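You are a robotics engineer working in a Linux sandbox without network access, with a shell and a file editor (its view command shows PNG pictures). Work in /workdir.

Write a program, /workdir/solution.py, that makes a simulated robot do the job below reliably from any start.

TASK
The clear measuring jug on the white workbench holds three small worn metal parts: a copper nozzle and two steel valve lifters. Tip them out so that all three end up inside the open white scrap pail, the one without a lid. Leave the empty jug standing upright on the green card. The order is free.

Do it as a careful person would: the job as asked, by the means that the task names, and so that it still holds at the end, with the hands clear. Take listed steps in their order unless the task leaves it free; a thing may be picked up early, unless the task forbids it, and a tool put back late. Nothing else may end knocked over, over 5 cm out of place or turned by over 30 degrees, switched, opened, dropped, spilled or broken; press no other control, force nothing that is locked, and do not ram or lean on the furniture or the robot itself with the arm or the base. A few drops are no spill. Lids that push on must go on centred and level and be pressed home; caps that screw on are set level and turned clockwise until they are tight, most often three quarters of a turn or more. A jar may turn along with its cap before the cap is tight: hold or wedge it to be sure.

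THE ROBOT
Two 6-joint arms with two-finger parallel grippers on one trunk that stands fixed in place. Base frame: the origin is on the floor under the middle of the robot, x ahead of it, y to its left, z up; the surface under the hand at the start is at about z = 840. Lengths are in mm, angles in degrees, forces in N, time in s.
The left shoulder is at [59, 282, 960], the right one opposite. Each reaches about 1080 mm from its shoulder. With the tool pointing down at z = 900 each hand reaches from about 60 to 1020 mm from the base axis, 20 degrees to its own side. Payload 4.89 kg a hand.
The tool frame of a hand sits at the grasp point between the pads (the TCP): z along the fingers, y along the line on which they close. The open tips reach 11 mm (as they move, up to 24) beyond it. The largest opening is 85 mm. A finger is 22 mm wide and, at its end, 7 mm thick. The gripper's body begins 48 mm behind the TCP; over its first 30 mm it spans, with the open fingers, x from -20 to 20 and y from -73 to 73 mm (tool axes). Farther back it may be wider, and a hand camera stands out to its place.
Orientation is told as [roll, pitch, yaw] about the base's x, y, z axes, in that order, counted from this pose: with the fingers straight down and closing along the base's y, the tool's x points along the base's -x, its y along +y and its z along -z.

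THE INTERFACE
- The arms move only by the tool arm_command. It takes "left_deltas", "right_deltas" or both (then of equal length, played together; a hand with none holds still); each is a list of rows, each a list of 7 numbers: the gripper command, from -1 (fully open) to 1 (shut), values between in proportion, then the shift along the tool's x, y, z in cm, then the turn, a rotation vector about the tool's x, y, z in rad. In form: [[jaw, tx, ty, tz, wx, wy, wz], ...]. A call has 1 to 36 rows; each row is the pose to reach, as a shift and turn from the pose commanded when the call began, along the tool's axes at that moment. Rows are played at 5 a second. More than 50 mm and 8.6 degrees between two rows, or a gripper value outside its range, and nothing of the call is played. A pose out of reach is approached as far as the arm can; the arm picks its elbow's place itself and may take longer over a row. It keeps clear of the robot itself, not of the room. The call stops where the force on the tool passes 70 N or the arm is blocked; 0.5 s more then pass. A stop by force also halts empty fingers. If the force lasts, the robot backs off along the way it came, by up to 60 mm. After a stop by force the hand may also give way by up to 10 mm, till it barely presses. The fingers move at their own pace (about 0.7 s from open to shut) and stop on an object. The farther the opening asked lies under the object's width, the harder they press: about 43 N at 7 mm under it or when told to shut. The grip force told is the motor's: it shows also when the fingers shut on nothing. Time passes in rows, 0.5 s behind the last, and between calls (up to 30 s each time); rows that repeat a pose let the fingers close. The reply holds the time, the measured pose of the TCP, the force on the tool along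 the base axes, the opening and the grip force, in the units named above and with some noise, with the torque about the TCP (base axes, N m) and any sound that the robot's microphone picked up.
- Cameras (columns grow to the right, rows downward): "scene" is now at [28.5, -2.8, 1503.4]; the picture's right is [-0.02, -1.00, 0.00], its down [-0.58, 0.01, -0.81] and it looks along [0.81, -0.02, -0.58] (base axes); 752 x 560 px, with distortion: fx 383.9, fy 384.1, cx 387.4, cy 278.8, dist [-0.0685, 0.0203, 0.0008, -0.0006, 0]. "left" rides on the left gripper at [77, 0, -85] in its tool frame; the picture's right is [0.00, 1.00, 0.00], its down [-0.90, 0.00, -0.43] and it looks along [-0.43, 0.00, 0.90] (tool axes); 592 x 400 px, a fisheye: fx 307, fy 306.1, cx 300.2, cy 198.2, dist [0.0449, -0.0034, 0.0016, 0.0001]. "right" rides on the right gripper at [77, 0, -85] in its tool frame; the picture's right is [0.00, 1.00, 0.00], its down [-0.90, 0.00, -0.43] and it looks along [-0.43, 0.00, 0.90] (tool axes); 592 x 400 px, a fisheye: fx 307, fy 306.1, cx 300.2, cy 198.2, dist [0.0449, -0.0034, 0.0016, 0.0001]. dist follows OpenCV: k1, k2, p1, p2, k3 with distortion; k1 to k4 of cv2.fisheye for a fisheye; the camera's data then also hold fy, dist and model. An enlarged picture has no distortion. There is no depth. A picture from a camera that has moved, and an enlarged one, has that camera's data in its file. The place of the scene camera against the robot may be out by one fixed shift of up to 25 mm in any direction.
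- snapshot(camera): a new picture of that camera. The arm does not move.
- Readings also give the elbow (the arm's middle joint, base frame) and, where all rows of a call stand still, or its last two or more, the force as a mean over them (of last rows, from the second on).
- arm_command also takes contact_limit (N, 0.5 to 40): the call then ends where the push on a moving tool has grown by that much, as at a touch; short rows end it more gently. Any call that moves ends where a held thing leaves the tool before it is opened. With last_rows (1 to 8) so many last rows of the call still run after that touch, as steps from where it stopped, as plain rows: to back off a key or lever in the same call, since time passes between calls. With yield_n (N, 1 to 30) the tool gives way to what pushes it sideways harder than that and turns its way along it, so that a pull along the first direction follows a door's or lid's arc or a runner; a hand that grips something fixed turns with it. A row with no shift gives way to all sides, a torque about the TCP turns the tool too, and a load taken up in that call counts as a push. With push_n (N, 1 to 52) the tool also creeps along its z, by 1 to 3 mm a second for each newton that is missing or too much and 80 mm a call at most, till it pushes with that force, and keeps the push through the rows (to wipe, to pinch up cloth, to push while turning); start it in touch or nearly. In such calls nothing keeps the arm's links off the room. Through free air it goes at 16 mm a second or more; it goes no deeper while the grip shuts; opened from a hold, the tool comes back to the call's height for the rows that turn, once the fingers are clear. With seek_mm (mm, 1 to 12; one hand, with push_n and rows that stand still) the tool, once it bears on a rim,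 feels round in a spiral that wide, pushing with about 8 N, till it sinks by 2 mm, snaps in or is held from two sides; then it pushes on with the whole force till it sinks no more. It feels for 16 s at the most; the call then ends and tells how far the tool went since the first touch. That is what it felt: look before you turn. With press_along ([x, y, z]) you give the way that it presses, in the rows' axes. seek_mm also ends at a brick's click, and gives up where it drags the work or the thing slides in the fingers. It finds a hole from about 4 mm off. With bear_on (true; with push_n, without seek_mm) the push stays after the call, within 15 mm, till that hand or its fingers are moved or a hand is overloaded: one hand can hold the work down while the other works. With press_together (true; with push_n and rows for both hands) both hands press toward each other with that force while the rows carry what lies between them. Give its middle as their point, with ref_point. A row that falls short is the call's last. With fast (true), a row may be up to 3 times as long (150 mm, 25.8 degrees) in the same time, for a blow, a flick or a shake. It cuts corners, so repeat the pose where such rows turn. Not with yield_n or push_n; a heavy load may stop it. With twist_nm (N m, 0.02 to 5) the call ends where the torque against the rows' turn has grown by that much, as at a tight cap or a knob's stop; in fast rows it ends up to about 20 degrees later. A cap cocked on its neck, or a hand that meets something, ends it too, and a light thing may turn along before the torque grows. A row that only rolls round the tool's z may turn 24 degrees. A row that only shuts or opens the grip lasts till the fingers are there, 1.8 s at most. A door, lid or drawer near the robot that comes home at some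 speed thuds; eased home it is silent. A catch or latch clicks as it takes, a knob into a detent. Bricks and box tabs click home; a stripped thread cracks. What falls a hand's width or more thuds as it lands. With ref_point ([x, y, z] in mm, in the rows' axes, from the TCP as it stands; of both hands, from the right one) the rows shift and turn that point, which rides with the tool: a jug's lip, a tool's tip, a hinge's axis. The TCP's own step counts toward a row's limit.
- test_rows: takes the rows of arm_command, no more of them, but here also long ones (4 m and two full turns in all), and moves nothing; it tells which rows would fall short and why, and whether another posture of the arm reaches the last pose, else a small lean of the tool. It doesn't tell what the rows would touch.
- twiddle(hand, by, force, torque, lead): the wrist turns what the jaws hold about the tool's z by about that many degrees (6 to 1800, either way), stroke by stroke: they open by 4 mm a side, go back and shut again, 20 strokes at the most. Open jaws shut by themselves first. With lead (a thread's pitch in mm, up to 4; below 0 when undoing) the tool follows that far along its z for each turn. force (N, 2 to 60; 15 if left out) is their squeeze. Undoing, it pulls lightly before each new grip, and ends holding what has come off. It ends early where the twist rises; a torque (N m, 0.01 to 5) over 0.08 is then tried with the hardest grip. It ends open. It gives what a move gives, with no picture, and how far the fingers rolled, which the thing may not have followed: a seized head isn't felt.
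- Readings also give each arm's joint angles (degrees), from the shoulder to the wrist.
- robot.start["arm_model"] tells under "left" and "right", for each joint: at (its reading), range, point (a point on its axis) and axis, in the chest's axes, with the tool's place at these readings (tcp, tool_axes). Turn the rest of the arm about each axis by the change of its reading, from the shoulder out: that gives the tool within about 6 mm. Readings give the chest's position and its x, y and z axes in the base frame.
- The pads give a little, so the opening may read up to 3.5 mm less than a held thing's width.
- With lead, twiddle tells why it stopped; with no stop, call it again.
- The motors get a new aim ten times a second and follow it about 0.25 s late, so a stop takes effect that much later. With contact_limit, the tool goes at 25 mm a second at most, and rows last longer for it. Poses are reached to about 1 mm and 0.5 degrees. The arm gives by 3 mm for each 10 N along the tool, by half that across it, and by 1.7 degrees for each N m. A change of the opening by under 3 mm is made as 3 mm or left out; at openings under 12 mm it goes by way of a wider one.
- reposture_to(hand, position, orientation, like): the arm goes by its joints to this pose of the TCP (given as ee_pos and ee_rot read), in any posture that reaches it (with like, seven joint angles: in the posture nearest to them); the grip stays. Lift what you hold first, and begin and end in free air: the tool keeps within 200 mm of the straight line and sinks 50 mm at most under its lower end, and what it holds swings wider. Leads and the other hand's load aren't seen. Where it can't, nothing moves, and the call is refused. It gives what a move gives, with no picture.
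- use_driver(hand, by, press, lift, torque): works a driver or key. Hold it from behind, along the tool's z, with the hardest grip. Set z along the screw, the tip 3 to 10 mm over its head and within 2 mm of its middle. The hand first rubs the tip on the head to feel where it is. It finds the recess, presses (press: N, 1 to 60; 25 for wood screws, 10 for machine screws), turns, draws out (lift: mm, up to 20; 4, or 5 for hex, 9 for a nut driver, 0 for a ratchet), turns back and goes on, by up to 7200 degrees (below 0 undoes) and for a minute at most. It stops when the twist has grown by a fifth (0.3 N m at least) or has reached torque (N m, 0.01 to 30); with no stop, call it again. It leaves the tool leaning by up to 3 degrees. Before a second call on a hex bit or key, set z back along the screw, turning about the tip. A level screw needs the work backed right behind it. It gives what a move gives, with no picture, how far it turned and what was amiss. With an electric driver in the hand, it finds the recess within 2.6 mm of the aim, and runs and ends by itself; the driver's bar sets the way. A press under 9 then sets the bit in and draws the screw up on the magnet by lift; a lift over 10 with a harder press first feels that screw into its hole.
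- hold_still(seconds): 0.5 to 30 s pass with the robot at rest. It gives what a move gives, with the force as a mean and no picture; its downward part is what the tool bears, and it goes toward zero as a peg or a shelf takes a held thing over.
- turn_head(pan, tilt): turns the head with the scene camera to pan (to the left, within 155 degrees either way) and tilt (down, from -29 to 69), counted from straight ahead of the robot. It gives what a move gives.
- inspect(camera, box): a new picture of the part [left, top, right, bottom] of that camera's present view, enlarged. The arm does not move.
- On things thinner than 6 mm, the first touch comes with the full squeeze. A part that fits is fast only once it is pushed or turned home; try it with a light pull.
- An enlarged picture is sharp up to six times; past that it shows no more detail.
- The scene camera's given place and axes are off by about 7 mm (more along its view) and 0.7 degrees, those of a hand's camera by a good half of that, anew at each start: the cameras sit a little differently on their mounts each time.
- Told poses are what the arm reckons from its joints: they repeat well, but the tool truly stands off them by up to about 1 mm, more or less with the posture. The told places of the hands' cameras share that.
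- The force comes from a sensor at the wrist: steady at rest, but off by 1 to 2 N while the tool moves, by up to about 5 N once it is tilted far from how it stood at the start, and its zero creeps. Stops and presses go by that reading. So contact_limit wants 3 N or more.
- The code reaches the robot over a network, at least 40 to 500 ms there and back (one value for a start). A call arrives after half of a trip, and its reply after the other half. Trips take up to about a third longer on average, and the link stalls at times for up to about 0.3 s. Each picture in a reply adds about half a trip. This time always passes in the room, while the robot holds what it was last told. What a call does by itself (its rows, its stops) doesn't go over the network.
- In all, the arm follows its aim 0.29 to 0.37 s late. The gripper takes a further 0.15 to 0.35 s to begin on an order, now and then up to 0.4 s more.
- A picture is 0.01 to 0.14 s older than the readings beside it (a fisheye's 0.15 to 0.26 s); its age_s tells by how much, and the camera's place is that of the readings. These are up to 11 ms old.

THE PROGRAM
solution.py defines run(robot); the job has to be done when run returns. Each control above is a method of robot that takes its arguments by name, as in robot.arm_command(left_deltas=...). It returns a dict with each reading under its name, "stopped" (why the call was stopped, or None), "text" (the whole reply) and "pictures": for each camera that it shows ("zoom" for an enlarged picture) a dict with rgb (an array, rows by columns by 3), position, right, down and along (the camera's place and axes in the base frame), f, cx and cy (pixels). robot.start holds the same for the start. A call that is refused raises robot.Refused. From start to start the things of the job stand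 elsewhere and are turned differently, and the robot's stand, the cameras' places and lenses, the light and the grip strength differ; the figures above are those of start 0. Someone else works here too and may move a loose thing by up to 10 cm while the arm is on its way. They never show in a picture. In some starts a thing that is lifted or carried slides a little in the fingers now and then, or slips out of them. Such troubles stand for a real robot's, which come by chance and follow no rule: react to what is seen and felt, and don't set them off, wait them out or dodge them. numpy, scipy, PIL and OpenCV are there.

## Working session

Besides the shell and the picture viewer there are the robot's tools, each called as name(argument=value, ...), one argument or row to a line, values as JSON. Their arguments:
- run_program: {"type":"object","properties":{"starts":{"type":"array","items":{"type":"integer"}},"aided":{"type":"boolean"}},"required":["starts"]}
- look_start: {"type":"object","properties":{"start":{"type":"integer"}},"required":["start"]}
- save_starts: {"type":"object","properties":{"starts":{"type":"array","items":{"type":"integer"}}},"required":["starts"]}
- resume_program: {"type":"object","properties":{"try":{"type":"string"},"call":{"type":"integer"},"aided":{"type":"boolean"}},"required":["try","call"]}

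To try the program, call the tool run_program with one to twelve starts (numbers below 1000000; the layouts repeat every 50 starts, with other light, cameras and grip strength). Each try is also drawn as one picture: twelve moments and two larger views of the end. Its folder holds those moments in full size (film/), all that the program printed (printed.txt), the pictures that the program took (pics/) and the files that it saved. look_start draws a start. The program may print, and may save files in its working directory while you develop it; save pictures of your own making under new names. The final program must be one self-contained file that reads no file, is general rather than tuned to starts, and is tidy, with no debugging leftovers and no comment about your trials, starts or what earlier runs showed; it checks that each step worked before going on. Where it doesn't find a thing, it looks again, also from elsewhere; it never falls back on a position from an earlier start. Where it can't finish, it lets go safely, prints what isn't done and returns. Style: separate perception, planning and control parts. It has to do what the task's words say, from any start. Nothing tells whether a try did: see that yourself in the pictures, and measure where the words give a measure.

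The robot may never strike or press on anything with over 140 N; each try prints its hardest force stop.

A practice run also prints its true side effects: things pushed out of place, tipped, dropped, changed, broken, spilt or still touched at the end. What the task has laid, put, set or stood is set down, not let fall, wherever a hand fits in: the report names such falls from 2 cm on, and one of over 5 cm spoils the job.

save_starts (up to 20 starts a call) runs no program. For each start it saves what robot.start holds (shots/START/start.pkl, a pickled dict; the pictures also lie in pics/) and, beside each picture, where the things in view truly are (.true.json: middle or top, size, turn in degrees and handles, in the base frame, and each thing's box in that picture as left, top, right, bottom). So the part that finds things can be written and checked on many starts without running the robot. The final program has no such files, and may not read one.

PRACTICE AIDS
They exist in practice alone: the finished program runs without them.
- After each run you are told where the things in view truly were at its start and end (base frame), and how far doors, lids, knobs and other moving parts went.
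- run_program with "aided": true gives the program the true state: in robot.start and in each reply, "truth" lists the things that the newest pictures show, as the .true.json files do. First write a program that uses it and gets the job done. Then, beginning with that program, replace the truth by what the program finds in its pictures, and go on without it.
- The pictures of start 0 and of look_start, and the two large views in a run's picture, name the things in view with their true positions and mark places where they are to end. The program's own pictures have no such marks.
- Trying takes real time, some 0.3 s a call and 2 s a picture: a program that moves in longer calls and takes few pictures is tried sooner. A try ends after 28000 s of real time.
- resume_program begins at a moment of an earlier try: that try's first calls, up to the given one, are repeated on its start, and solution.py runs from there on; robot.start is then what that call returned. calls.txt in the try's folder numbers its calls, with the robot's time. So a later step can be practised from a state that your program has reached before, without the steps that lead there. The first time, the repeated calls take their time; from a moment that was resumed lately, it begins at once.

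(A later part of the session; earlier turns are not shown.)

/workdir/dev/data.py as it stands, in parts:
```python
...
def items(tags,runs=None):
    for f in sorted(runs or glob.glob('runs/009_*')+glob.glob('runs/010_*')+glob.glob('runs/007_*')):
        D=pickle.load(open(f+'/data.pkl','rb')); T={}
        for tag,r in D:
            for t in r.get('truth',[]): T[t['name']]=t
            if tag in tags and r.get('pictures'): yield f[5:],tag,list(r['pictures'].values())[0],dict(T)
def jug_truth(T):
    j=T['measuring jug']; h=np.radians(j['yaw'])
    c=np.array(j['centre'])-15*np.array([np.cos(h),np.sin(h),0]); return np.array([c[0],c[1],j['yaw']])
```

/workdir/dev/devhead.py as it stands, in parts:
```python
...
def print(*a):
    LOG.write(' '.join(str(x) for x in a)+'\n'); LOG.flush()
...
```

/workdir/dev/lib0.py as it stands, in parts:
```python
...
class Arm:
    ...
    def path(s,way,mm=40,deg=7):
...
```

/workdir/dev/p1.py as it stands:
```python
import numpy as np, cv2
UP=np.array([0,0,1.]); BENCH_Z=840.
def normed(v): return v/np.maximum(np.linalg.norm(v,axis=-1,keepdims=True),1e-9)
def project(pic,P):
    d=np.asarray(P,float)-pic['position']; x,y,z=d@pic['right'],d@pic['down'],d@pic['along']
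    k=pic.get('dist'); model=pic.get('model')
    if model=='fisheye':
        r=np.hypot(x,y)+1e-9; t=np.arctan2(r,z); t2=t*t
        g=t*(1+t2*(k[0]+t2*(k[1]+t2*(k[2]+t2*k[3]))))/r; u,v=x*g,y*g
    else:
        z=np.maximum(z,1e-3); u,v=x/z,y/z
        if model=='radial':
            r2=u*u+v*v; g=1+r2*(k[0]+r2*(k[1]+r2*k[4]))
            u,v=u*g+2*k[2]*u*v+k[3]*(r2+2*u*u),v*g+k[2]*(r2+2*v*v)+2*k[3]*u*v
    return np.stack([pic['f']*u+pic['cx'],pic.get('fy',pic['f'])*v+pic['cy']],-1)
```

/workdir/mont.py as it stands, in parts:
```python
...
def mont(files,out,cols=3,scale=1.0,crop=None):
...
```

View /workdir/v/m1.png

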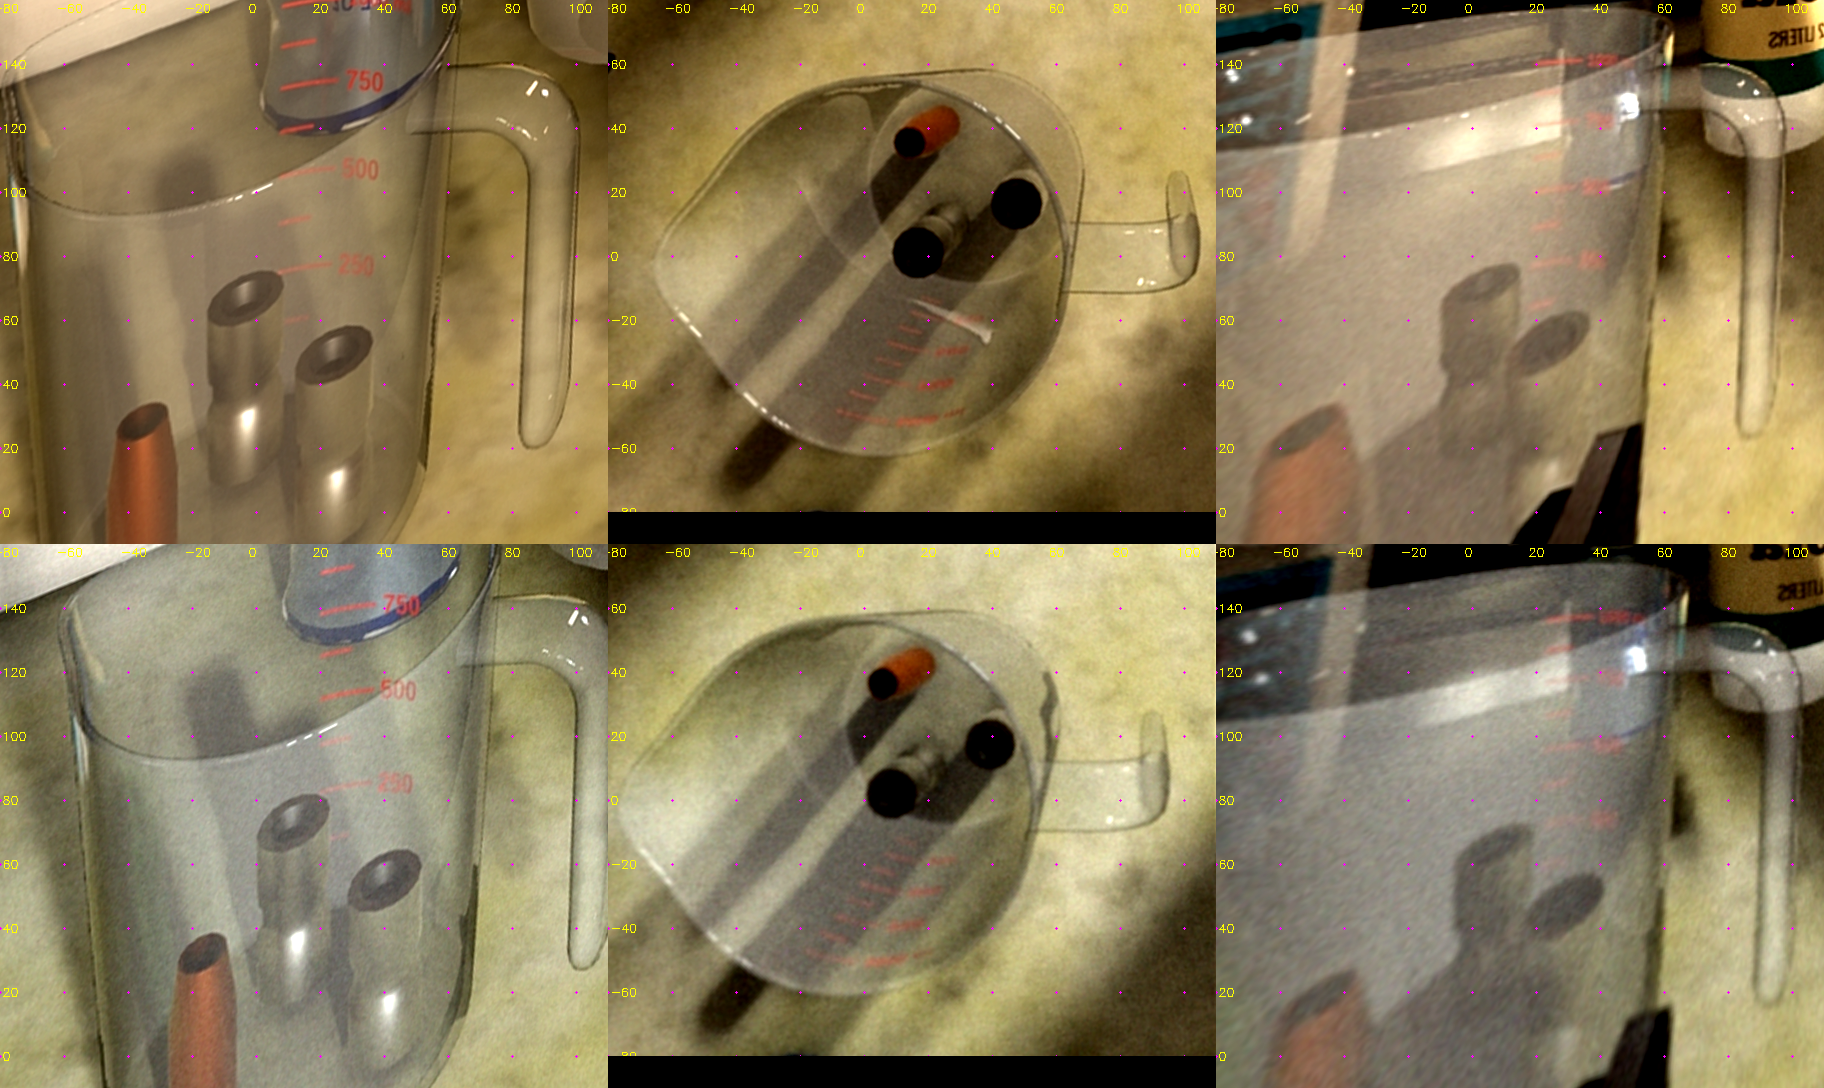

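```bash
cd /workdir; cat > dev/p2.py <<'E'
from p1 import *
from scipy.spatial.transform import Rotation
import itertools
class Vessel:
    """A tapered open vessel. Own frame: origin under its axis, z up, x toward the handle."""
    def __init__(s,foot,rim,height,spout=0.,handle=None,cue='light',spw=.42,spd=40):
        s.foot,s.rim,s.height,s.spout,s.handle,s.cue,s.spw,s.spd=foot,rim,height,spout,handle,cue,spw,spd
    def wall(s,angle,z):
        off=np.abs((angle%(2*np.pi))-np.pi)
        r=s.foot+(s.rim-s.foot)*z/s.height+s.spout*np.exp(-(off/s.spw)**2)*np.clip(1-(s.height-z)/s.spd,0,1)**2
        return np.stack(np.broadcast_arrays(r*np.cos(angle),r*np.sin(angle),z),-1)
    def outline(s,eye):
        """eye K x 3 -> curves: (points K x n x 3, outward hint, sign)"""
        az=np.arctan2(eye[:,1:2],eye[:,0:1]); rho=np.hypot(eye[:,0:1],eye[:,1:2])
        half=np.arccos(np.clip((s.foot+(s.rim-s.foot)*eye[:,2:3]/s.height)/rho,-.99,.99))
        t=lambda n: np.linspace(-1,1,n)
        top=np.full((1,1),s.height); z=(t(13)[None]*.47+.5)*s.height
        out=[(s.wall(az+np.pi+t(29)*(np.pi-half),top),1.),
             (s.wall(az+t(19)*half,top),-.3),
             (s.wall(az+t(17)*half,0*top),1.),
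             (s.wall(az+half,z[:,::-1]),1.),(s.wall(az-half,z),1.)]
        res=[]
        for c,sign in out: res.append((c,sign))
        if s.handle is not None:
            H=s.handle; c=np.c_[H[:,0],0*H[:,0],H[:,1]]
            tan=normed(np.gradient(c,axis=0)); across=np.cross(tan,[0,1,0])
            n=normed(np.cross(tan,c-eye[:,None]))
            a=(n*across).sum(-1)*H[:,3]/2; b=n[...,1]*H[:,2]/2
            ext=(a[...,None]*across*H[:,3:4]/2+b[...,None]*np.array([0,1,0])*H[:,2:3]/2)/np.hypot(a,b)[...,None]
            res+=[(c+ext,1.),((c-ext)[:,::-1],1.)]
        return res
def handle_line(top=129.5,out=95.,low=91.,end=25.,bend=14.,w0=24.,w1=15.,th=10.):
    a=np.radians([15,45,75])
    r=np.r_[np.linspace(64,out-bend-2,3),out-bend+bend*np.sin(a),np.linspace(out,low,11)]
    z=np.r_[[top]*3,top-bend+bend*np.cos(a),np.linspace(top-bend-3,end+3,11)]
    return np.c_[r,z,np.interp(z,[end,80,top],[w1,21.5,w0]),np.interp(z,[end,80],[th*.8,th])]
class View:
    def __init__(s,pic,cue):
        s.pic=pic; L=np.log(pic['rgb'].astype('f4')+15)
        def grad(im,sig):
            im=cv2.GaussianBlur(im,(0,0),sig); return cv2.Sobel(im,-1,1,0),cv2.Sobel(im,-1,0,1)
        gx,gy=grad(L,P['s1'])
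        xx,yy,xy=[cv2.GaussianBlur(a.sum(-1),(0,0),P['s2']) for a in (gx*gx,gy*gy,gx*gy)]
        e=xx+yy; e=e+P['k1']*np.percentile(e,25)
        im=L[...,2]-L[...,:2].mean(-1) if cue=='tint' else L.mean(-1)
        gx,gy=grad(im,P['s3']); m=np.hypot(gx,gy); m=np.hypot(m,P['k2']*np.median(m))
        s.field=np.dstack([(xx-yy)/e,2*xy/e,gx/m,gy/m]); s.cache={}
    def blurred(s,px):
        px=round(px*2)/2
        if px not in s.cache: s.cache[px]=cv2.GaussianBlur(s.field,(0,0),px) if px>=.5 else s.field
        return s.cache[px]
    def evidence(s,shape,o,R,blur):
        pic=s.pic; eye=np.einsum('kji,kj->ki',R,pic['position']-o)
        field=s.blurred(blur*pic['f']/np.median(np.linalg.norm(eye,axis=1)))
        out=[]
        for c,sign in shape.outline(eye):
            uv=project(pic,o[:,None]+c@R.transpose(0,2,1))
            d=np.gradient(uv,axis=1); ln=np.linalg.norm(d,axis=-1)+1e-9; nx,ny=d[...,1]/ln,-d[...,0]/ln
            f=cv2.remap(field,uv.astype('f4'),None,cv2.INTER_LINEAR)
            out.append((f[...,0]*(nx*nx-ny*ny)+f[...,1]*2*nx*ny,(f[...,2]*nx+f[...,3]*ny),sign,uv,np.stack([nx,ny],-1)))
        return out
    def score(s,shape,o,R,blur):
        ev=s.evidence(shape,o,R,blur)
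        sg=SIGNS
        return np.concatenate([P['wu']*u+(1-P['wu'])*g*v for (u,v,_,_,_),g in zip(ev,sg)],1).mean(1)
SIGNS=[1,-.3,-1,1,1,1,1]
P=dict(s1=1.,s2=1.,k1=4.,s3=1.8,k2=2.,wu=.5)
def standing(x):
    x=np.atleast_2d(x); z=BENCH_Z+(x[:,3] if x.shape[1]>3 else 0*x[:,0])
    return np.c_[x[:,:2],z],Rotation.from_euler('z',x[:,2:3],degrees=True).as_matrix()
def climb(views,shape,place,x,steps,blurs=(4,2,1,0)):
    x=np.array(x,float); grid=np.array(list(itertools.product(*[(0,-1,1) if s else (0,) for s in steps])))*steps
    for blur in blurs:
        for it in range(12):
            c=x+grid*max(blur,.5); sc=np.mean([v.score(shape,*place(c),blur) for v in views],0); k=sc.argmax(); x=c[k]
            if k==0: break
    return x,sc[k]
def draw(view,shape,o,R,im=None,col=(0,255,0)):
    im=view.pic['rgb'][:,:,::-1].copy() if im is None else im
    for u,v,sg,uv,n in view.evidence(shape,o,R,0):
        for p,q in zip(uv[0],n[0]):
            cv2.circle(im,tuple(np.round(p).astype(int)),1,col,-1)
    return im
JUG=Vessel(50,60,145,11.5,handle_line(),'tint')
PAIL=Vessel(77,95,195)
E
cat > dev/o2.py <<'E'
import sys; sys.path[:0]=['dev','.']
from p2 import *; from data import *; from mont import mont
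np.set_printoptions(precision=2,suppress=True,linewidth=200)
ims=[]
for run,tag,pic,T in items(['pre','ztop','zjug','zlook','over','peer'],['runs/010_start18']):
    sh,cue,x=(JUG,'tint',jug_truth(T)) if tag not in('over','peer') else (PAIL,'light',np.r_[T['white scrap pail']['centre'][:2],0])
    v=View(pic,cue); y,sc=climb([v],sh,standing,x,[1,1,.6 if sh is JUG else 0],(6,4,2,1,0))
    ev=v.evidence(sh,*standing(y),0)
    print(tag,y-x,round(sc,2),np.array([e[0].mean() for e in ev]),np.array([e[1].mean() for e in ev]))
    im=draw(v,sh,*standing(y)); ims.append(im[:440])
mont(ims,'v/m1.png',3,.85)
E
python3 dev/o2.py
```

```text
zjug [-6.5 10.  16.5] 0.23 [-0.04  0.69  0.62  0.66  0.5  -0.06  0.58] [ 0.15 -0.2   0.15  0.18 -0.26  0.08  0.52]
ztop [ 5.  -2.5 -6.6] 0.29 [0.61 0.65 0.47 0.82 0.83 0.28 0.45] [ 0.55  0.63  0.1  -0.22 -0.27  0.05 -0.28]
zlook [-4.  -2.  16.5] 0.17 [ 0.1   0.67  0.25  0.67  0.44 -0.    0.17] [ 0.18 -0.06  0.19  0.05  0.04  0.02  0.14]
pre [-15.5 -22.    7.8] 0.19 [ 0.34 -0.05  0.23 -0.    0.06  0.51  0.11] [ 0.23  0.02 -0.21  0.03  0.23  0.4   0.16]
over [-11.5  -1.    0. ] 0.4 [0.79 0.58 0.11 0.68 0.43] [ 0.88 -0.52 -0.01 -0.79  0.32]
peer [-2.5  2.   0. ] 0.45 [0.83 0.67 0.55 0.46 0.61] [ 0.37 -0.83  0.11  0.33  0.35]
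```

View /workdir/v/m1.png

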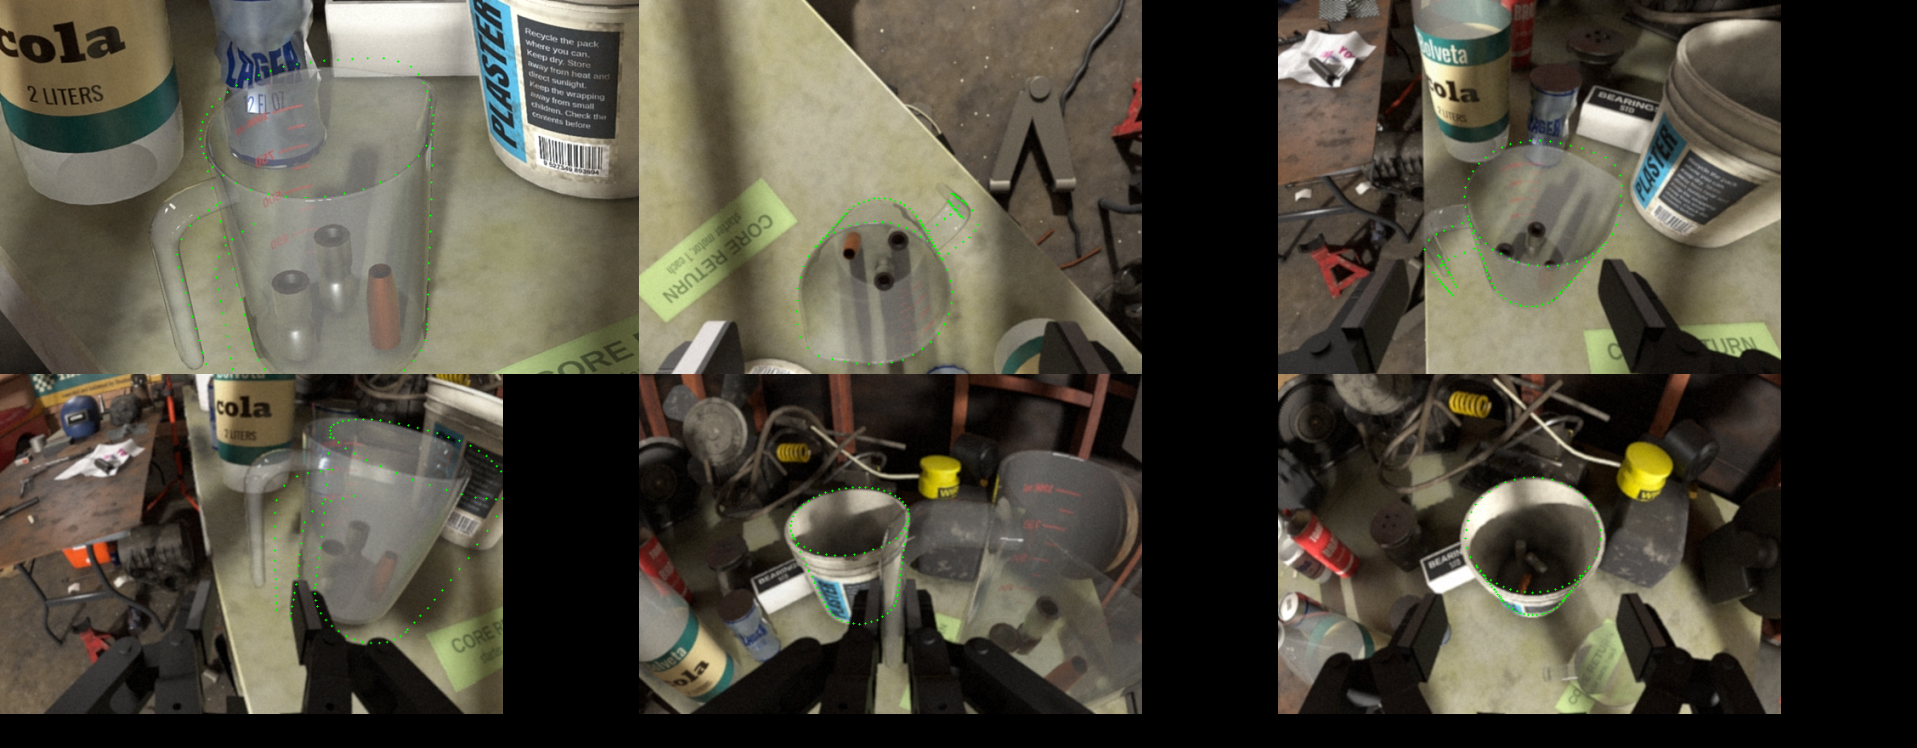

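```bash
cd /workdir && ls && ls dev runs | head -100 && cat dev/base.py dev/kin.py dev/devhead.py
```

```text
dev
mont.py
pics
runs
shots
solution.py
start0
tab.py
v
dev:
base.py
data.py
devhead.py
e1.py
e2.py
e3.py
e4.py
e5.py
k1.py
kin.py
lib0.py
o1.py
o2.py
p1.py
p2.py
rel.py
show.py
sumlog.py

runs:
003_start0
004_start0
005_start1
005_start2
005_start3
005_start5
005_start6
005_start7
006_start1
006_start3
006_start6
007_start1
007_start3
007_start6
008_start6
009_start10
009_start11
009_start12
009_start5
009_start8
009_start9
010_start13
010_start14
010_start15
010_start16
010_start17
010_start18
010_start19
010_start20
010_start21
010_start4
011_start18
import numpy as np, cv2, pickle
from scipy.spatial.transform import Rotation as Rot
R0=np.diag([-1.,1.,-1.])
def unit(v):
    v=np.asarray(v,float); return v/np.linalg.norm(v)
def rot_of(rpy): return Rot.from_euler('xyz',rpy,degrees=True).as_matrix()@R0
def rpy_of(R): return Rot.from_matrix(R@R0).as_euler('xyz',degrees=True)
def about(axis,deg): return Rot.from_rotvec(unit(axis)*np.radians(deg)).as_matrix()
class Arm:
    def __init__(s,robot,side):
        s.r=robot; s.side=side; s.last=robot.start; s.jaw=-1.
    def pose(s):
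        return np.array(s.last[s.side+'_ee_pos']),rot_of(s.last[s.side+'_ee_rot'])
    def rows(s,poses,jaw):
        p0,Ra=s.pose()
        return [[jaw,*(Ra.T@(p-p0)/10),*Rot.from_matrix(Ra.T@R).as_rotvec()] for p,R in poses]
    def path(s,way,mm=40,deg=7):
        p0,Ra=s.pose(); out=[]
        for p,R in way:
            p=np.array(p,float)
            rv=Rot.from_matrix(Ra.T@R).as_rotvec()
            n=int(max(1,np.ceil(np.linalg.norm(p-p0)/mm),np.ceil(np.degrees(np.linalg.norm(rv))/deg)))
            out+=[(p0+(p-p0)*k/n,Ra@Rot.from_rotvec(rv*k/n).as_matrix()) for k in range(1,n+1)]
            p0,Ra=p,R
        return out
    def go(s,way,jaw=None,mm=40,deg=7,**kw):
        if jaw is not None: s.jaw=jaw
        P=s.path(way,mm,deg)
        while P:
            s.last=s.r.arm_command(**{s.side+'_deltas':[[float(x) for x in r] for r in s.rows(P[:36],s.jaw)]},**kw)
            P=P[36:]
            if s.last['stopped']: print('STOPPED',s.last['stopped']); break
        return s.last
def thing(rep,name):
    return [t for t in rep['truth'] if name in t['name']]
class Kin:
    def __init__(s,start,side):
        m=start['arm_model'][side]
        s.at=np.array(m['at']); s.rng=np.array(m['range']); s.ax=np.array(m['axis'],float)
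        s.pt=np.array(m['point'])+start['chest position']; s.tcp=np.array(m['tcp'])+start['chest position']
        s.R=Rot.from_matrix(np.array(m['tool_axes']).T).as_matrix()
        s.J=[i for i in range(7) if np.linalg.norm(s.ax[i])>.5]
    def fk(s,q):
        R=np.eye(3); t=np.zeros(3); P=[];A=[]
        for i in s.J:
            P.append(R@s.pt[i]+t); A.append(R@s.ax[i])
            Q=about(s.ax[i],q[i]-s.at[i])
            t=t+R@(s.pt[i]-Q@s.pt[i]); R=R@Q
        return R@s.tcp+t,R@s.R,np.array(P),np.array(A)
    def ik(s,p,R,q):
        q=np.array(q,float)
        for it in range(60):
            pp,RR,P,A=s.fk(q)
            e=np.r_[p-pp,200*Rot.from_matrix(R@RR.T).as_rotvec()]
            if np.linalg.norm(e)<.3: return q
            Jm=np.vstack([np.cross(A,pp-P).T,200*A.T])
            d=Jm.T@np.linalg.solve(Jm@Jm.T+25*np.eye(6),e)
            d*=min(1,.3/np.abs(d).max())
            q[s.J]+=np.degrees(d)
        return None
def side_R(heading,alpha):
    h=np.radians(heading); a=np.radians(alpha)
    z=np.array([np.cos(h)*np.cos(a),np.sin(h)*np.cos(a),-np.sin(a)])
    x=np.array([np.cos(h)*np.sin(a),np.sin(h)*np.sin(a),np.cos(a)])
    return np.c_[x,np.cross(z,x),z]
DATA=[]
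LOG=open('log.txt','w')
def print(*a):
    LOG.write(' '.join(str(x) for x in a)+'\n'); LOG.flush()
Z=np.array([0,0,1.])
def hd(h): return np.array([np.cos(np.radians(h)),np.sin(np.radians(h)),0])
def keep(tag,r):
    DATA.append((tag,{k:v for k,v in r.items()})); return r
def show(tag,r,side='left'):
    ev=[l for l in r['text'].split('\n') if 'hear' in l]
    print(tag,'t',r['time'],r[side+'_ee_pos'],'F',r[side+'_contact_force'],'T',r[side+'_torque'],'gap',r[side+'_finger_gap'],r[side+'_grip_force'],r['stopped'] or '',ev or '')
def tru(tag,r):
    keep(tag,r)
    print('   ',tag,[(t['name'][:9],t['centre'],t['yaw'],t['tilt']) for t in r['truth'] if t['name'][:3] in('mea','whi','gre')]); return r
def proj(pic,P):
    d=np.atleast_2d(P)-pic['position']; x,y,z=d@pic['right'],d@pic['down'],d@pic['along']
    if pic.get('model')=='fisheye':
        r=np.hypot(x,y)+1e-9; th=np.arctan2(r,z); k=pic['dist']; g=th*(1+k[0]*th**2+k[1]*th**4)/r
        return np.c_[pic['f']*x*g+pic['cx'],pic['f']*y*g+pic['cy']]
    return np.c_[pic['f']*x/z+pic['cx'],pic['f']*y/z+pic['cy']]
def zoom(robot,cam,pic,c,rad):
    uv=proj(pic,c)[0]; w=pic['f']*rad/np.linalg.norm(c-pic['position']); H,W=pic['rgb'].shape[:2]
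    b=[max(0,uv[0]-w*W/H),max(0,uv[1]-w),min(W,uv[0]+w*W/H),min(H,uv[1]+w)]
    return robot.inspect(camera=cam,box=[int(x) for x in b])
def run(robot):
    try: job(robot)
    finally:
        pickle.dump(DATA,open('data.pkl','wb'))
```

```bash
cd /workdir && cat dev/e4.py dev/p1.py dev/p2.py dev/o2.py dev/data.py dev/show.py mont.py
```

```text
def job(robot):
    T=robot.start
    L=Arm(robot,'left'); Rr=Arm(robot,'right'); K=Kin(T,'left')
    Rr.go([((480,-330,1300),rot_of([0,-20,40]))])
    L.go([((360,400,1300),R0)])
    robot.turn_head(pan=6,tilt=40)
    r=tru('scene',robot.snapshot(camera='scene')); sp=r['pictures']['scene']
    jug=thing(r,'jug')[0]; pail=thing(r,'scrap')[0]; card=thing(r,'card')[0]
    keep('zbench',robot.inspect(camera='scene',box=[230,170,550,410]))
    keep('zjug',zoom(robot,'scene',sp,np.array(jug['centre']),130))
    c=np.array(jug['centre'])
    L.go([((c[0]-60,c[1],1200),rot_of([0,10,0]))])
    r=tru('top',robot.snapshot(camera='left')); jug=thing(r,'jug')[0]
    keep('ztop',zoom(robot,'left',r['pictures']['left'],np.array(jug['centre']),140))
    al=15; OPEN=1-2*38/85
    flipped=False
    for att in range(4):
        h=jug['yaw']-90; a=hd(h); s=hd(h-90); H=np.array(jug['handles'][0]); Rg=side_R(h,al)
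        p=H-90*a+130*Z+50*s; R=side_R(h-10,30)
        if not flipped:
            L.go([((520,300,1250),R0)])
            q=K.ik(p,R,[20,30,0,90,0,-130,30])
            L.last=robot.reposture_to(hand='left',position=p.tolist(),orientation=rpy_of(R).tolist(),like=q.tolist()); flipped=True
        else: L.go([(p,R)],jaw=OPEN)
        show('look',L.last)
        r=tru('look',robot.snapshot(camera='left')); j2=thing(r,'jug')[0]
        keep('zlook',zoom(robot,'left',r['pictures']['left'],np.array(j2['centre']),130))
        if np.linalg.norm(np.array(j2['handles'][0])-H)>6: print('MOVED at look'); jug=j2; continue
        a1=hd(h-15); R1=side_R(h-15,al)
        G=H-9*a1-1*s+3*Z
        L.go([(G-70*a1+10*Z,R1)],jaw=OPEN)
        r=tru('pre',robot.snapshot(camera='left')); j2=thing(r,'jug')[0]
        if np.linalg.norm(np.array(j2['handles'][0])-H)>6: print('MOVED at pre'); jug=j2; continue
        L.go([(G,R1)],mm=15); show('at',L.last)
        r=tru('at',robot.snapshot(camera='left')); j2=thing(r,'jug')[0]
        if np.linalg.norm(np.array(j2['handles'][0])-H)>6:
            print('MOVED at at'); jug=j2; L.go([(G-90*a1,R1)]); continue
        G=H-8*a+3*Z
        L.go([(G,Rg)],jaw=1-2*20/85,deg=3)
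        L.go([(G,Rg)],jaw=1); show('shut',L.last)
        L.go([(G+20*Z,Rg)],mm=7); show('lift',L.last)
        r=tru('lift',robot.snapshot(camera='left'))
        if not L.last['stopped'] and L.last['left_finger_gap']>5:
            L.go([(G+247*Z,Rg)],mm=25); show('up',L.last)
            r=tru('up',robot.snapshot(camera='left'))
        if L.last['stopped'] or L.last['left_finger_gap']<5:
            print('LOST'); print(L.last['text'][-400:]); robot.hold_still(seconds=1); r=tru('lost',robot.snapshot(camera='scene')); print(r['truth'])
            jug=thing(r,'jug')[0]
            p,R=L.pose(); L.go([(p,R)],jaw=OPEN); L.go([(p-80*a,R)])
            if jug['tilt']>20: return
            continue
        break
    r=tru('scene2',robot.snapshot(camera='scene')); pail=(thing(r,'scrap') or [pail])[0]
    pc=np.array(pail['centre']); rim=1035
    h2=-18; a2=hd(h2); D=hd(h2-90)
    S=pc-300*hd(-15); S[2]=1170
    L.go([(S,side_R(-30,al))],mm=30,deg=6); show('over',L.last)
    r=tru('over',robot.snapshot(camera='left')); pail=(thing(r,'scrap') or [pail])[0]; pc=np.array(pail['centre'])
    tru('rpail',robot.snapshot(camera='right'))
    if L.last['stopped']: print('LOST'); tru('lost',robot.snapshot(camera='scene')); return
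    def pour(phi):
        Q=about(D,6*min(1,phi/70))@about(a2,phi); u=Q@Z; d=Q@D
        lip=8*Q@a2+62*u+167*d; heel=8*Q@a2-83*u+147*d
        p=pc-lip-42*D-10*a2; p[2]=rim+np.interp(phi,[90,110],[20,8])-min(lip[2],heel[2])
        return p,Q@side_R(h2,al)
    p,R=pour(65)
    L.go([(p-120*a2+10*Z,R),(p,R)],deg=6); show('p65',L.last)
    L.last=robot.hold_still(seconds=1); show('w65',L.last)
    r=tru('p72',robot.snapshot(camera='left')); pail=(thing(r,'scrap') or [pail])[0]
    if np.linalg.norm(pc-pail['centre'])>5: print('MOVED pail'); pc=np.array(pail['centre'])
    tru('rpour',robot.snapshot(camera='right')); tru('spour',robot.snapshot(camera='scene'))
    L.go([pour(a) for a in [70,75,80,84,88,91,93,*np.arange(94,108,.5)]]); show('p108',L.last)
    L.go([pour(a) for a in [*np.arange(108,112,.5),113,115,118,121,124]]); show('p124',L.last); print([l for l in L.last['text'].split('\n') if 'reach' in l], L.last['left_joint angles'])
    r=tru('p130',robot.snapshot(camera='left')); print([t['centre'] for t in r['truth'] if t['name'][:3] in ('tor','val')])
    L.go([pour(a) for a in [*np.arange(118,65,-6),65]])
    L.last=robot.hold_still(seconds=1); show('w65',L.last)
    L.go([(p-120*a2+10*Z,R),(S,side_R(-30,al))],deg=6); show('back',L.last)
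    tru('back',robot.snapshot(camera='left'))
    r=tru('scene3',robot.snapshot(camera='scene')); card=(thing(r,'card') or [card])[0]
    h3=-15; a3=hd(h3); s3=hd(h3-90)
    C=np.array(card['centre'])-95.5*s3-8*a3; C[2]=923; R3=side_R(h3,al)
    L.go([(C+220*Z,R3),(C+100*Z,R3)],mm=30); show('high',L.last)
    r=tru('high',robot.snapshot(camera='left')); card=(thing(r,'card') or [card])[0]
    C=np.array(card['centre'])-95.5*s3-8*a3; C[2]=923
    L.go([(C+40*Z,R3)],mm=20); show('above',L.last)
    tru('above',robot.snapshot(camera='left'))
    L.go([(C-15*Z,R3)],mm=3,contact_limit=4); show('down',L.last)
    p,R=L.pose()
    L.go([(p,R)],jaw=1-2*24/85)
    L.go([(p-70*a3,R),(p-90*a3+130*Z+50*s3,side_R(h3-10,30))]); show('away',L.last)
    tru('end',robot.snapshot(camera='left'))
    p=pc-170*hd(-20); p[2]=1230
    L.go([(L.pose()[0]*[1,1,0]+1200*Z,side_R(-20,30)),(p,side_R(-20,35))],jaw=-1); show('peer',L.last)
    r=tru('peer',robot.snapshot(camera='left')); keep('zpeer',zoom(robot,'left',r['pictures']['left'],pc,110))
    L.go([((500,250,1250),side_R(-20,30))])
    tru('send',robot.snapshot(camera='scene'))
import numpy as np, cv2
UP=np.array([0,0,1.]); BENCH_Z=840.
def normed(v): return v/np.maximum(np.linalg.norm(v,axis=-1,keepdims=True),1e-9)
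def project(pic,P):
    d=np.asarray(P,float)-pic['position']; x,y,z=d@pic['right'],d@pic['down'],d@pic['along']
    k=pic.get('dist'); model=pic.get('model')
    if model=='fisheye':
        r=np.hypot(x,y)+1e-9; t=np.arctan2(r,z); t2=t*t
        g=t*(1+t2*(k[0]+t2*(k[1]+t2*(k[2]+t2*k[3]))))/r; u,v=x*g,y*g
    else:
        z=np.maximum(z,1e-3); u,v=x/z,y/z
        if model=='radial':
            r2=u*u+v*v; g=1+r2*(k[0]+r2*(k[1]+r2*k[4]))
            u,v=u*g+2*k[2]*u*v+k[3]*(r2+2*u*u),v*g+k[2]*(r2+2*v*v)+2*k[3]*u*v
    return np.stack([pic['f']*u+pic['cx'],pic.get('fy',pic['f'])*v+pic['cy']],-1)
from p1 import *
from scipy.spatial.transform import Rotation
import itertools
class Vessel:
    """A tapered open vessel. Own frame: origin under its axis, z up, x toward the handle."""
    def __init__(s,foot,rim,height,spout=0.,handle=None,cue='light',spw=.42,spd=40):
        s.foot,s.rim,s.height,s.spout,s.handle,s.cue,s.spw,s.spd=foot,rim,height,spout,handle,cue,spw,spd
    def wall(s,angle,z):
        off=np.abs((angle%(2*np.pi))-np.pi)
        r=s.foot+(s.rim-s.foot)*z/s.height+s.spout*np.exp(-(off/s.spw)**2)*np.clip(1-(s.height-z)/s.spd,0,1)**2
        return np.stack(np.broadcast_arrays(r*np.cos(angle),r*np.sin(angle),z),-1)
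    def outline(s,eye):
        """eye K x 3 -> curves: (points K x n x 3, outward hint, sign)"""
        az=np.arctan2(eye[:,1:2],eye[:,0:1]); rho=np.hypot(eye[:,0:1],eye[:,1:2])
        half=np.arccos(np.clip((s.foot+(s.rim-s.foot)*eye[:,2:3]/s.height)/rho,-.99,.99))
        t=lambda n: np.linspace(-1,1,n)
        top=np.full((1,1),s.height); z=(t(13)[None]*.47+.5)*s.height
        out=[(s.wall(az+np.pi+t(29)*(np.pi-half),top),1.),
             (s.wall(az+t(19)*half,top),-.3),
             (s.wall(az+t(17)*half,0*top),1.),
             (s.wall(az+half,z[:,::-1]),1.),(s.wall(az-half,z),1.)]
        res=[]
        for c,sign in out: res.append((c,sign))
        if s.handle is not None:
            H=s.handle; c=np.c_[H[:,0],0*H[:,0],H[:,1]]
            tan=normed(np.gradient(c,axis=0)); across=np.cross(tan,[0,1,0])
            n=normed(np.cross(tan,c-eye[:,None]))
            a=(n*across).sum(-1)*H[:,3]/2; b=n[...,1]*H[:,2]/2
            ext=(a[...,None]*across*H[:,3:4]/2+b[...,None]*np.array([0,1,0])*H[:,2:3]/2)/np.hypot(a,b)[...,None]
            res+=[(c+ext,1.),((c-ext)[:,::-1],1.)]
        return res
def handle_line(top=129.5,out=95.,low=91.,end=25.,bend=14.,w0=24.,w1=15.,th=10.):
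    a=np.radians([15,45,75])
    r=np.r_[np.linspace(64,out-bend-2,3),out-bend+bend*np.sin(a),np.linspace(out,low,11)]
    z=np.r_[[top]*3,top-bend+bend*np.cos(a),np.linspace(top-bend-3,end+3,11)]
    return np.c_[r,z,np.interp(z,[end,80,top],[w1,21.5,w0]),np.interp(z,[end,80],[th*.8,th])]
class View:
    def __init__(s,pic,cue):
        s.pic=pic; L=np.log(pic['rgb'].astype('f4')+15)
        def grad(im,sig):
            im=cv2.GaussianBlur(im,(0,0),sig); return cv2.Sobel(im,-1,1,0),cv2.Sobel(im,-1,0,1)
        gx,gy=grad(L,P['s1'])
        xx,yy,xy=[cv2.GaussianBlur(a.sum(-1),(0,0),P['s2']) for a in (gx*gx,gy*gy,gx*gy)]
        e=xx+yy; e=e+P['k1']*np.percentile(e,25)
        im=L[...,2]-L[...,:2].mean(-1) if cue=='tint' else L.mean(-1)
        gx,gy=grad(im,P['s3']); m=np.hypot(gx,gy); m=np.hypot(m,P['k2']*np.median(m))
        s.field=np.dstack([(xx-yy)/e,2*xy/e,gx/m,gy/m]); s.cache={}
    def blurred(s,px):
        px=round(px*2)/2
        if px not in s.cache: s.cache[px]=cv2.GaussianBlur(s.field,(0,0),px) if px>=.5 else s.field
        return s.cache[px]
    def evidence(s,shape,o,R,blur):
        pic=s.pic; eye=np.einsum('kji,kj->ki',R,pic['position']-o)
        field=s.blurred(blur*pic['f']/np.median(np.linalg.norm(eye,axis=1)))
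        out=[]
        for c,sign in shape.outline(eye):
            uv=project(pic,o[:,None]+c@R.transpose(0,2,1))
            d=np.gradient(uv,axis=1); ln=np.linalg.norm(d,axis=-1)+1e-9; nx,ny=d[...,1]/ln,-d[...,0]/ln
            f=cv2.remap(field,uv.astype('f4'),None,cv2.INTER_LINEAR)
            out.append((f[...,0]*(nx*nx-ny*ny)+f[...,1]*2*nx*ny,(f[...,2]*nx+f[...,3]*ny),sign,uv,np.stack([nx,ny],-1)))
        return out
    def score(s,shape,o,R,blur):
        ev=s.evidence(shape,o,R,blur)
        sg=SIGNS
        return np.concatenate([P['wu']*u+(1-P['wu'])*g*v for (u,v,_,_,_),g in zip(ev,sg)],1).mean(1)
SIGNS=[1,-.3,-1,1,1,1,1]
P=dict(s1=1.,s2=1.,k1=4.,s3=1.8,k2=2.,wu=.5)
def standing(x):
    x=np.atleast_2d(x); z=BENCH_Z+(x[:,3] if x.shape[1]>3 else 0*x[:,0])
    return np.c_[x[:,:2],z],Rotation.from_euler('z',x[:,2:3],degrees=True).as_matrix()
def climb(views,shape,place,x,steps,blurs=(4,2,1,0)):
    x=np.array(x,float); grid=np.array(list(itertools.product(*[(0,-1,1) if s else (0,) for s in steps])))*steps
    for blur in blurs:
        for it in range(12):
            c=x+grid*max(blur,.5); sc=np.mean([v.score(shape,*place(c),blur) for v in views],0); k=sc.argmax(); x=c[k]
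            if k==0: break
    return x,sc[k]
def draw(view,shape,o,R,im=None,col=(0,255,0)):
    im=view.pic['rgb'][:,:,::-1].copy() if im is None else im
    for u,v,sg,uv,n in view.evidence(shape,o,R,0):
        for p,q in zip(uv[0],n[0]):
            cv2.circle(im,tuple(np.round(p).astype(int)),1,col,-1)
    return im
JUG=Vessel(50,60,145,11.5,handle_line(),'tint')
PAIL=Vessel(77,95,195)
import sys; sys.path[:0]=['dev','.']
from p2 import *; from data import *; from mont import mont
np.set_printoptions(precision=2,suppress=True,linewidth=200)
ims=[]
for run,tag,pic,T in items(['pre','ztop','zjug','zlook','over','peer'],['runs/010_start18']):
    sh,cue,x=(JUG,'tint',jug_truth(T)) if tag not in('over','peer') else (PAIL,'light',np.r_[T['white scrap pail']['centre'][:2],0])
    v=View(pic,cue); y,sc=climb([v],sh,standing,x,[1,1,.6 if sh is JUG else 0],(6,4,2,1,0))
    ev=v.evidence(sh,*standing(y),0)
    print(tag,y-x,round(sc,2),np.array([e[0].mean() for e in ev]),np.array([e[1].mean() for e in ev]))
    im=draw(v,sh,*standing(y)); ims.append(im[:440])
mont(ims,'v/m1.png',3,.85)
import pickle,glob,numpy as np,cv2
def items(tags,runs=None):
    for f in sorted(runs or glob.glob('runs/009_*')+glob.glob('runs/010_*')+glob.glob('runs/007_*')):
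        D=pickle.load(open(f+'/data.pkl','rb')); T={}
        for tag,r in D:
            for t in r.get('truth',[]): T[t['name']]=t
            if tag in tags and r.get('pictures'): yield f[5:],tag,list(r['pictures'].values())[0],dict(T)
def jug_truth(T):
    j=T['measuring jug']; h=np.radians(j['yaw'])
    c=np.array(j['centre'])-15*np.array([np.cos(h),np.sin(h),0]); return np.array([c[0],c[1],j['yaw']])
import sys; sys.path.insert(0,'dev'); sys.path.insert(0,'.')
import pickle,cv2
from mont import mont
# usage: show.py out cols scale tag,tag run...
out,cols,scale,tags=sys.argv[1],int(sys.argv[2]),float(sys.argv[3]),sys.argv[4].split(',')
ims=[]
for f in sys.argv[5:]:
    D=pickle.load(open(f+'/data.pkl','rb'))
    for tag,r in D:
        if tag in tags:
            im=list(r['pictures'].values())[0]['rgb'][:,:,::-1].copy()
            im=cv2.resize(im,(592,int(im.shape[0]*592/im.shape[1])),interpolation=cv2.INTER_AREA)
            cv2.putText(im,f.split('_')[-1]+' '+tag,(5,18),0,.6,(0,255,255),1); ims.append(im)
mont(ims,out,cols,scale)
import sys,cv2,numpy as np
def mont(files,out,cols=3,scale=1.0,crop=None):
    ims=[]
    for f in files:
        im=cv2.imread(f) if isinstance(f,str) else f
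        if crop: im=im[crop[1]:crop[3],crop[0]:crop[2]]
        if scale!=1: im=cv2.resize(im,None,fx=scale,fy=scale,interpolation=cv2.INTER_AREA if scale<1 else cv2.INTER_CUBIC)
        ims.append(im)
    h=max(i.shape[0] for i in ims); w=max(i.shape[1] for i in ims)
    rows=(len(ims)+cols-1)//cols
    M=np.zeros((rows*h,cols*w,3),np.uint8)
    for k,im in enumerate(ims):
        r,c=divmod(k,cols); M[r*h:r*h+im.shape[0],c*w:c*w+im.shape[1]]=im
    cv2.imwrite(out,M)
if __name__=='__main__':
    mont(sys.argv[4:],sys.argv[1],int(sys.argv[2]),float(sys.argv[3]))
```

```bash
cd /workdir && python3 dev/show.py v/m1.png 3 0.9 zbench,zjug,top,ztop,look,zlook,pre,at,lift runs/010_start18 && python3 dev/show.py v/m2.png 3 0.9 up,over,rpail,p72,p130,back,high,above,end,peer,zpeer,send runs/010_start18
```

```text
(no output)
```

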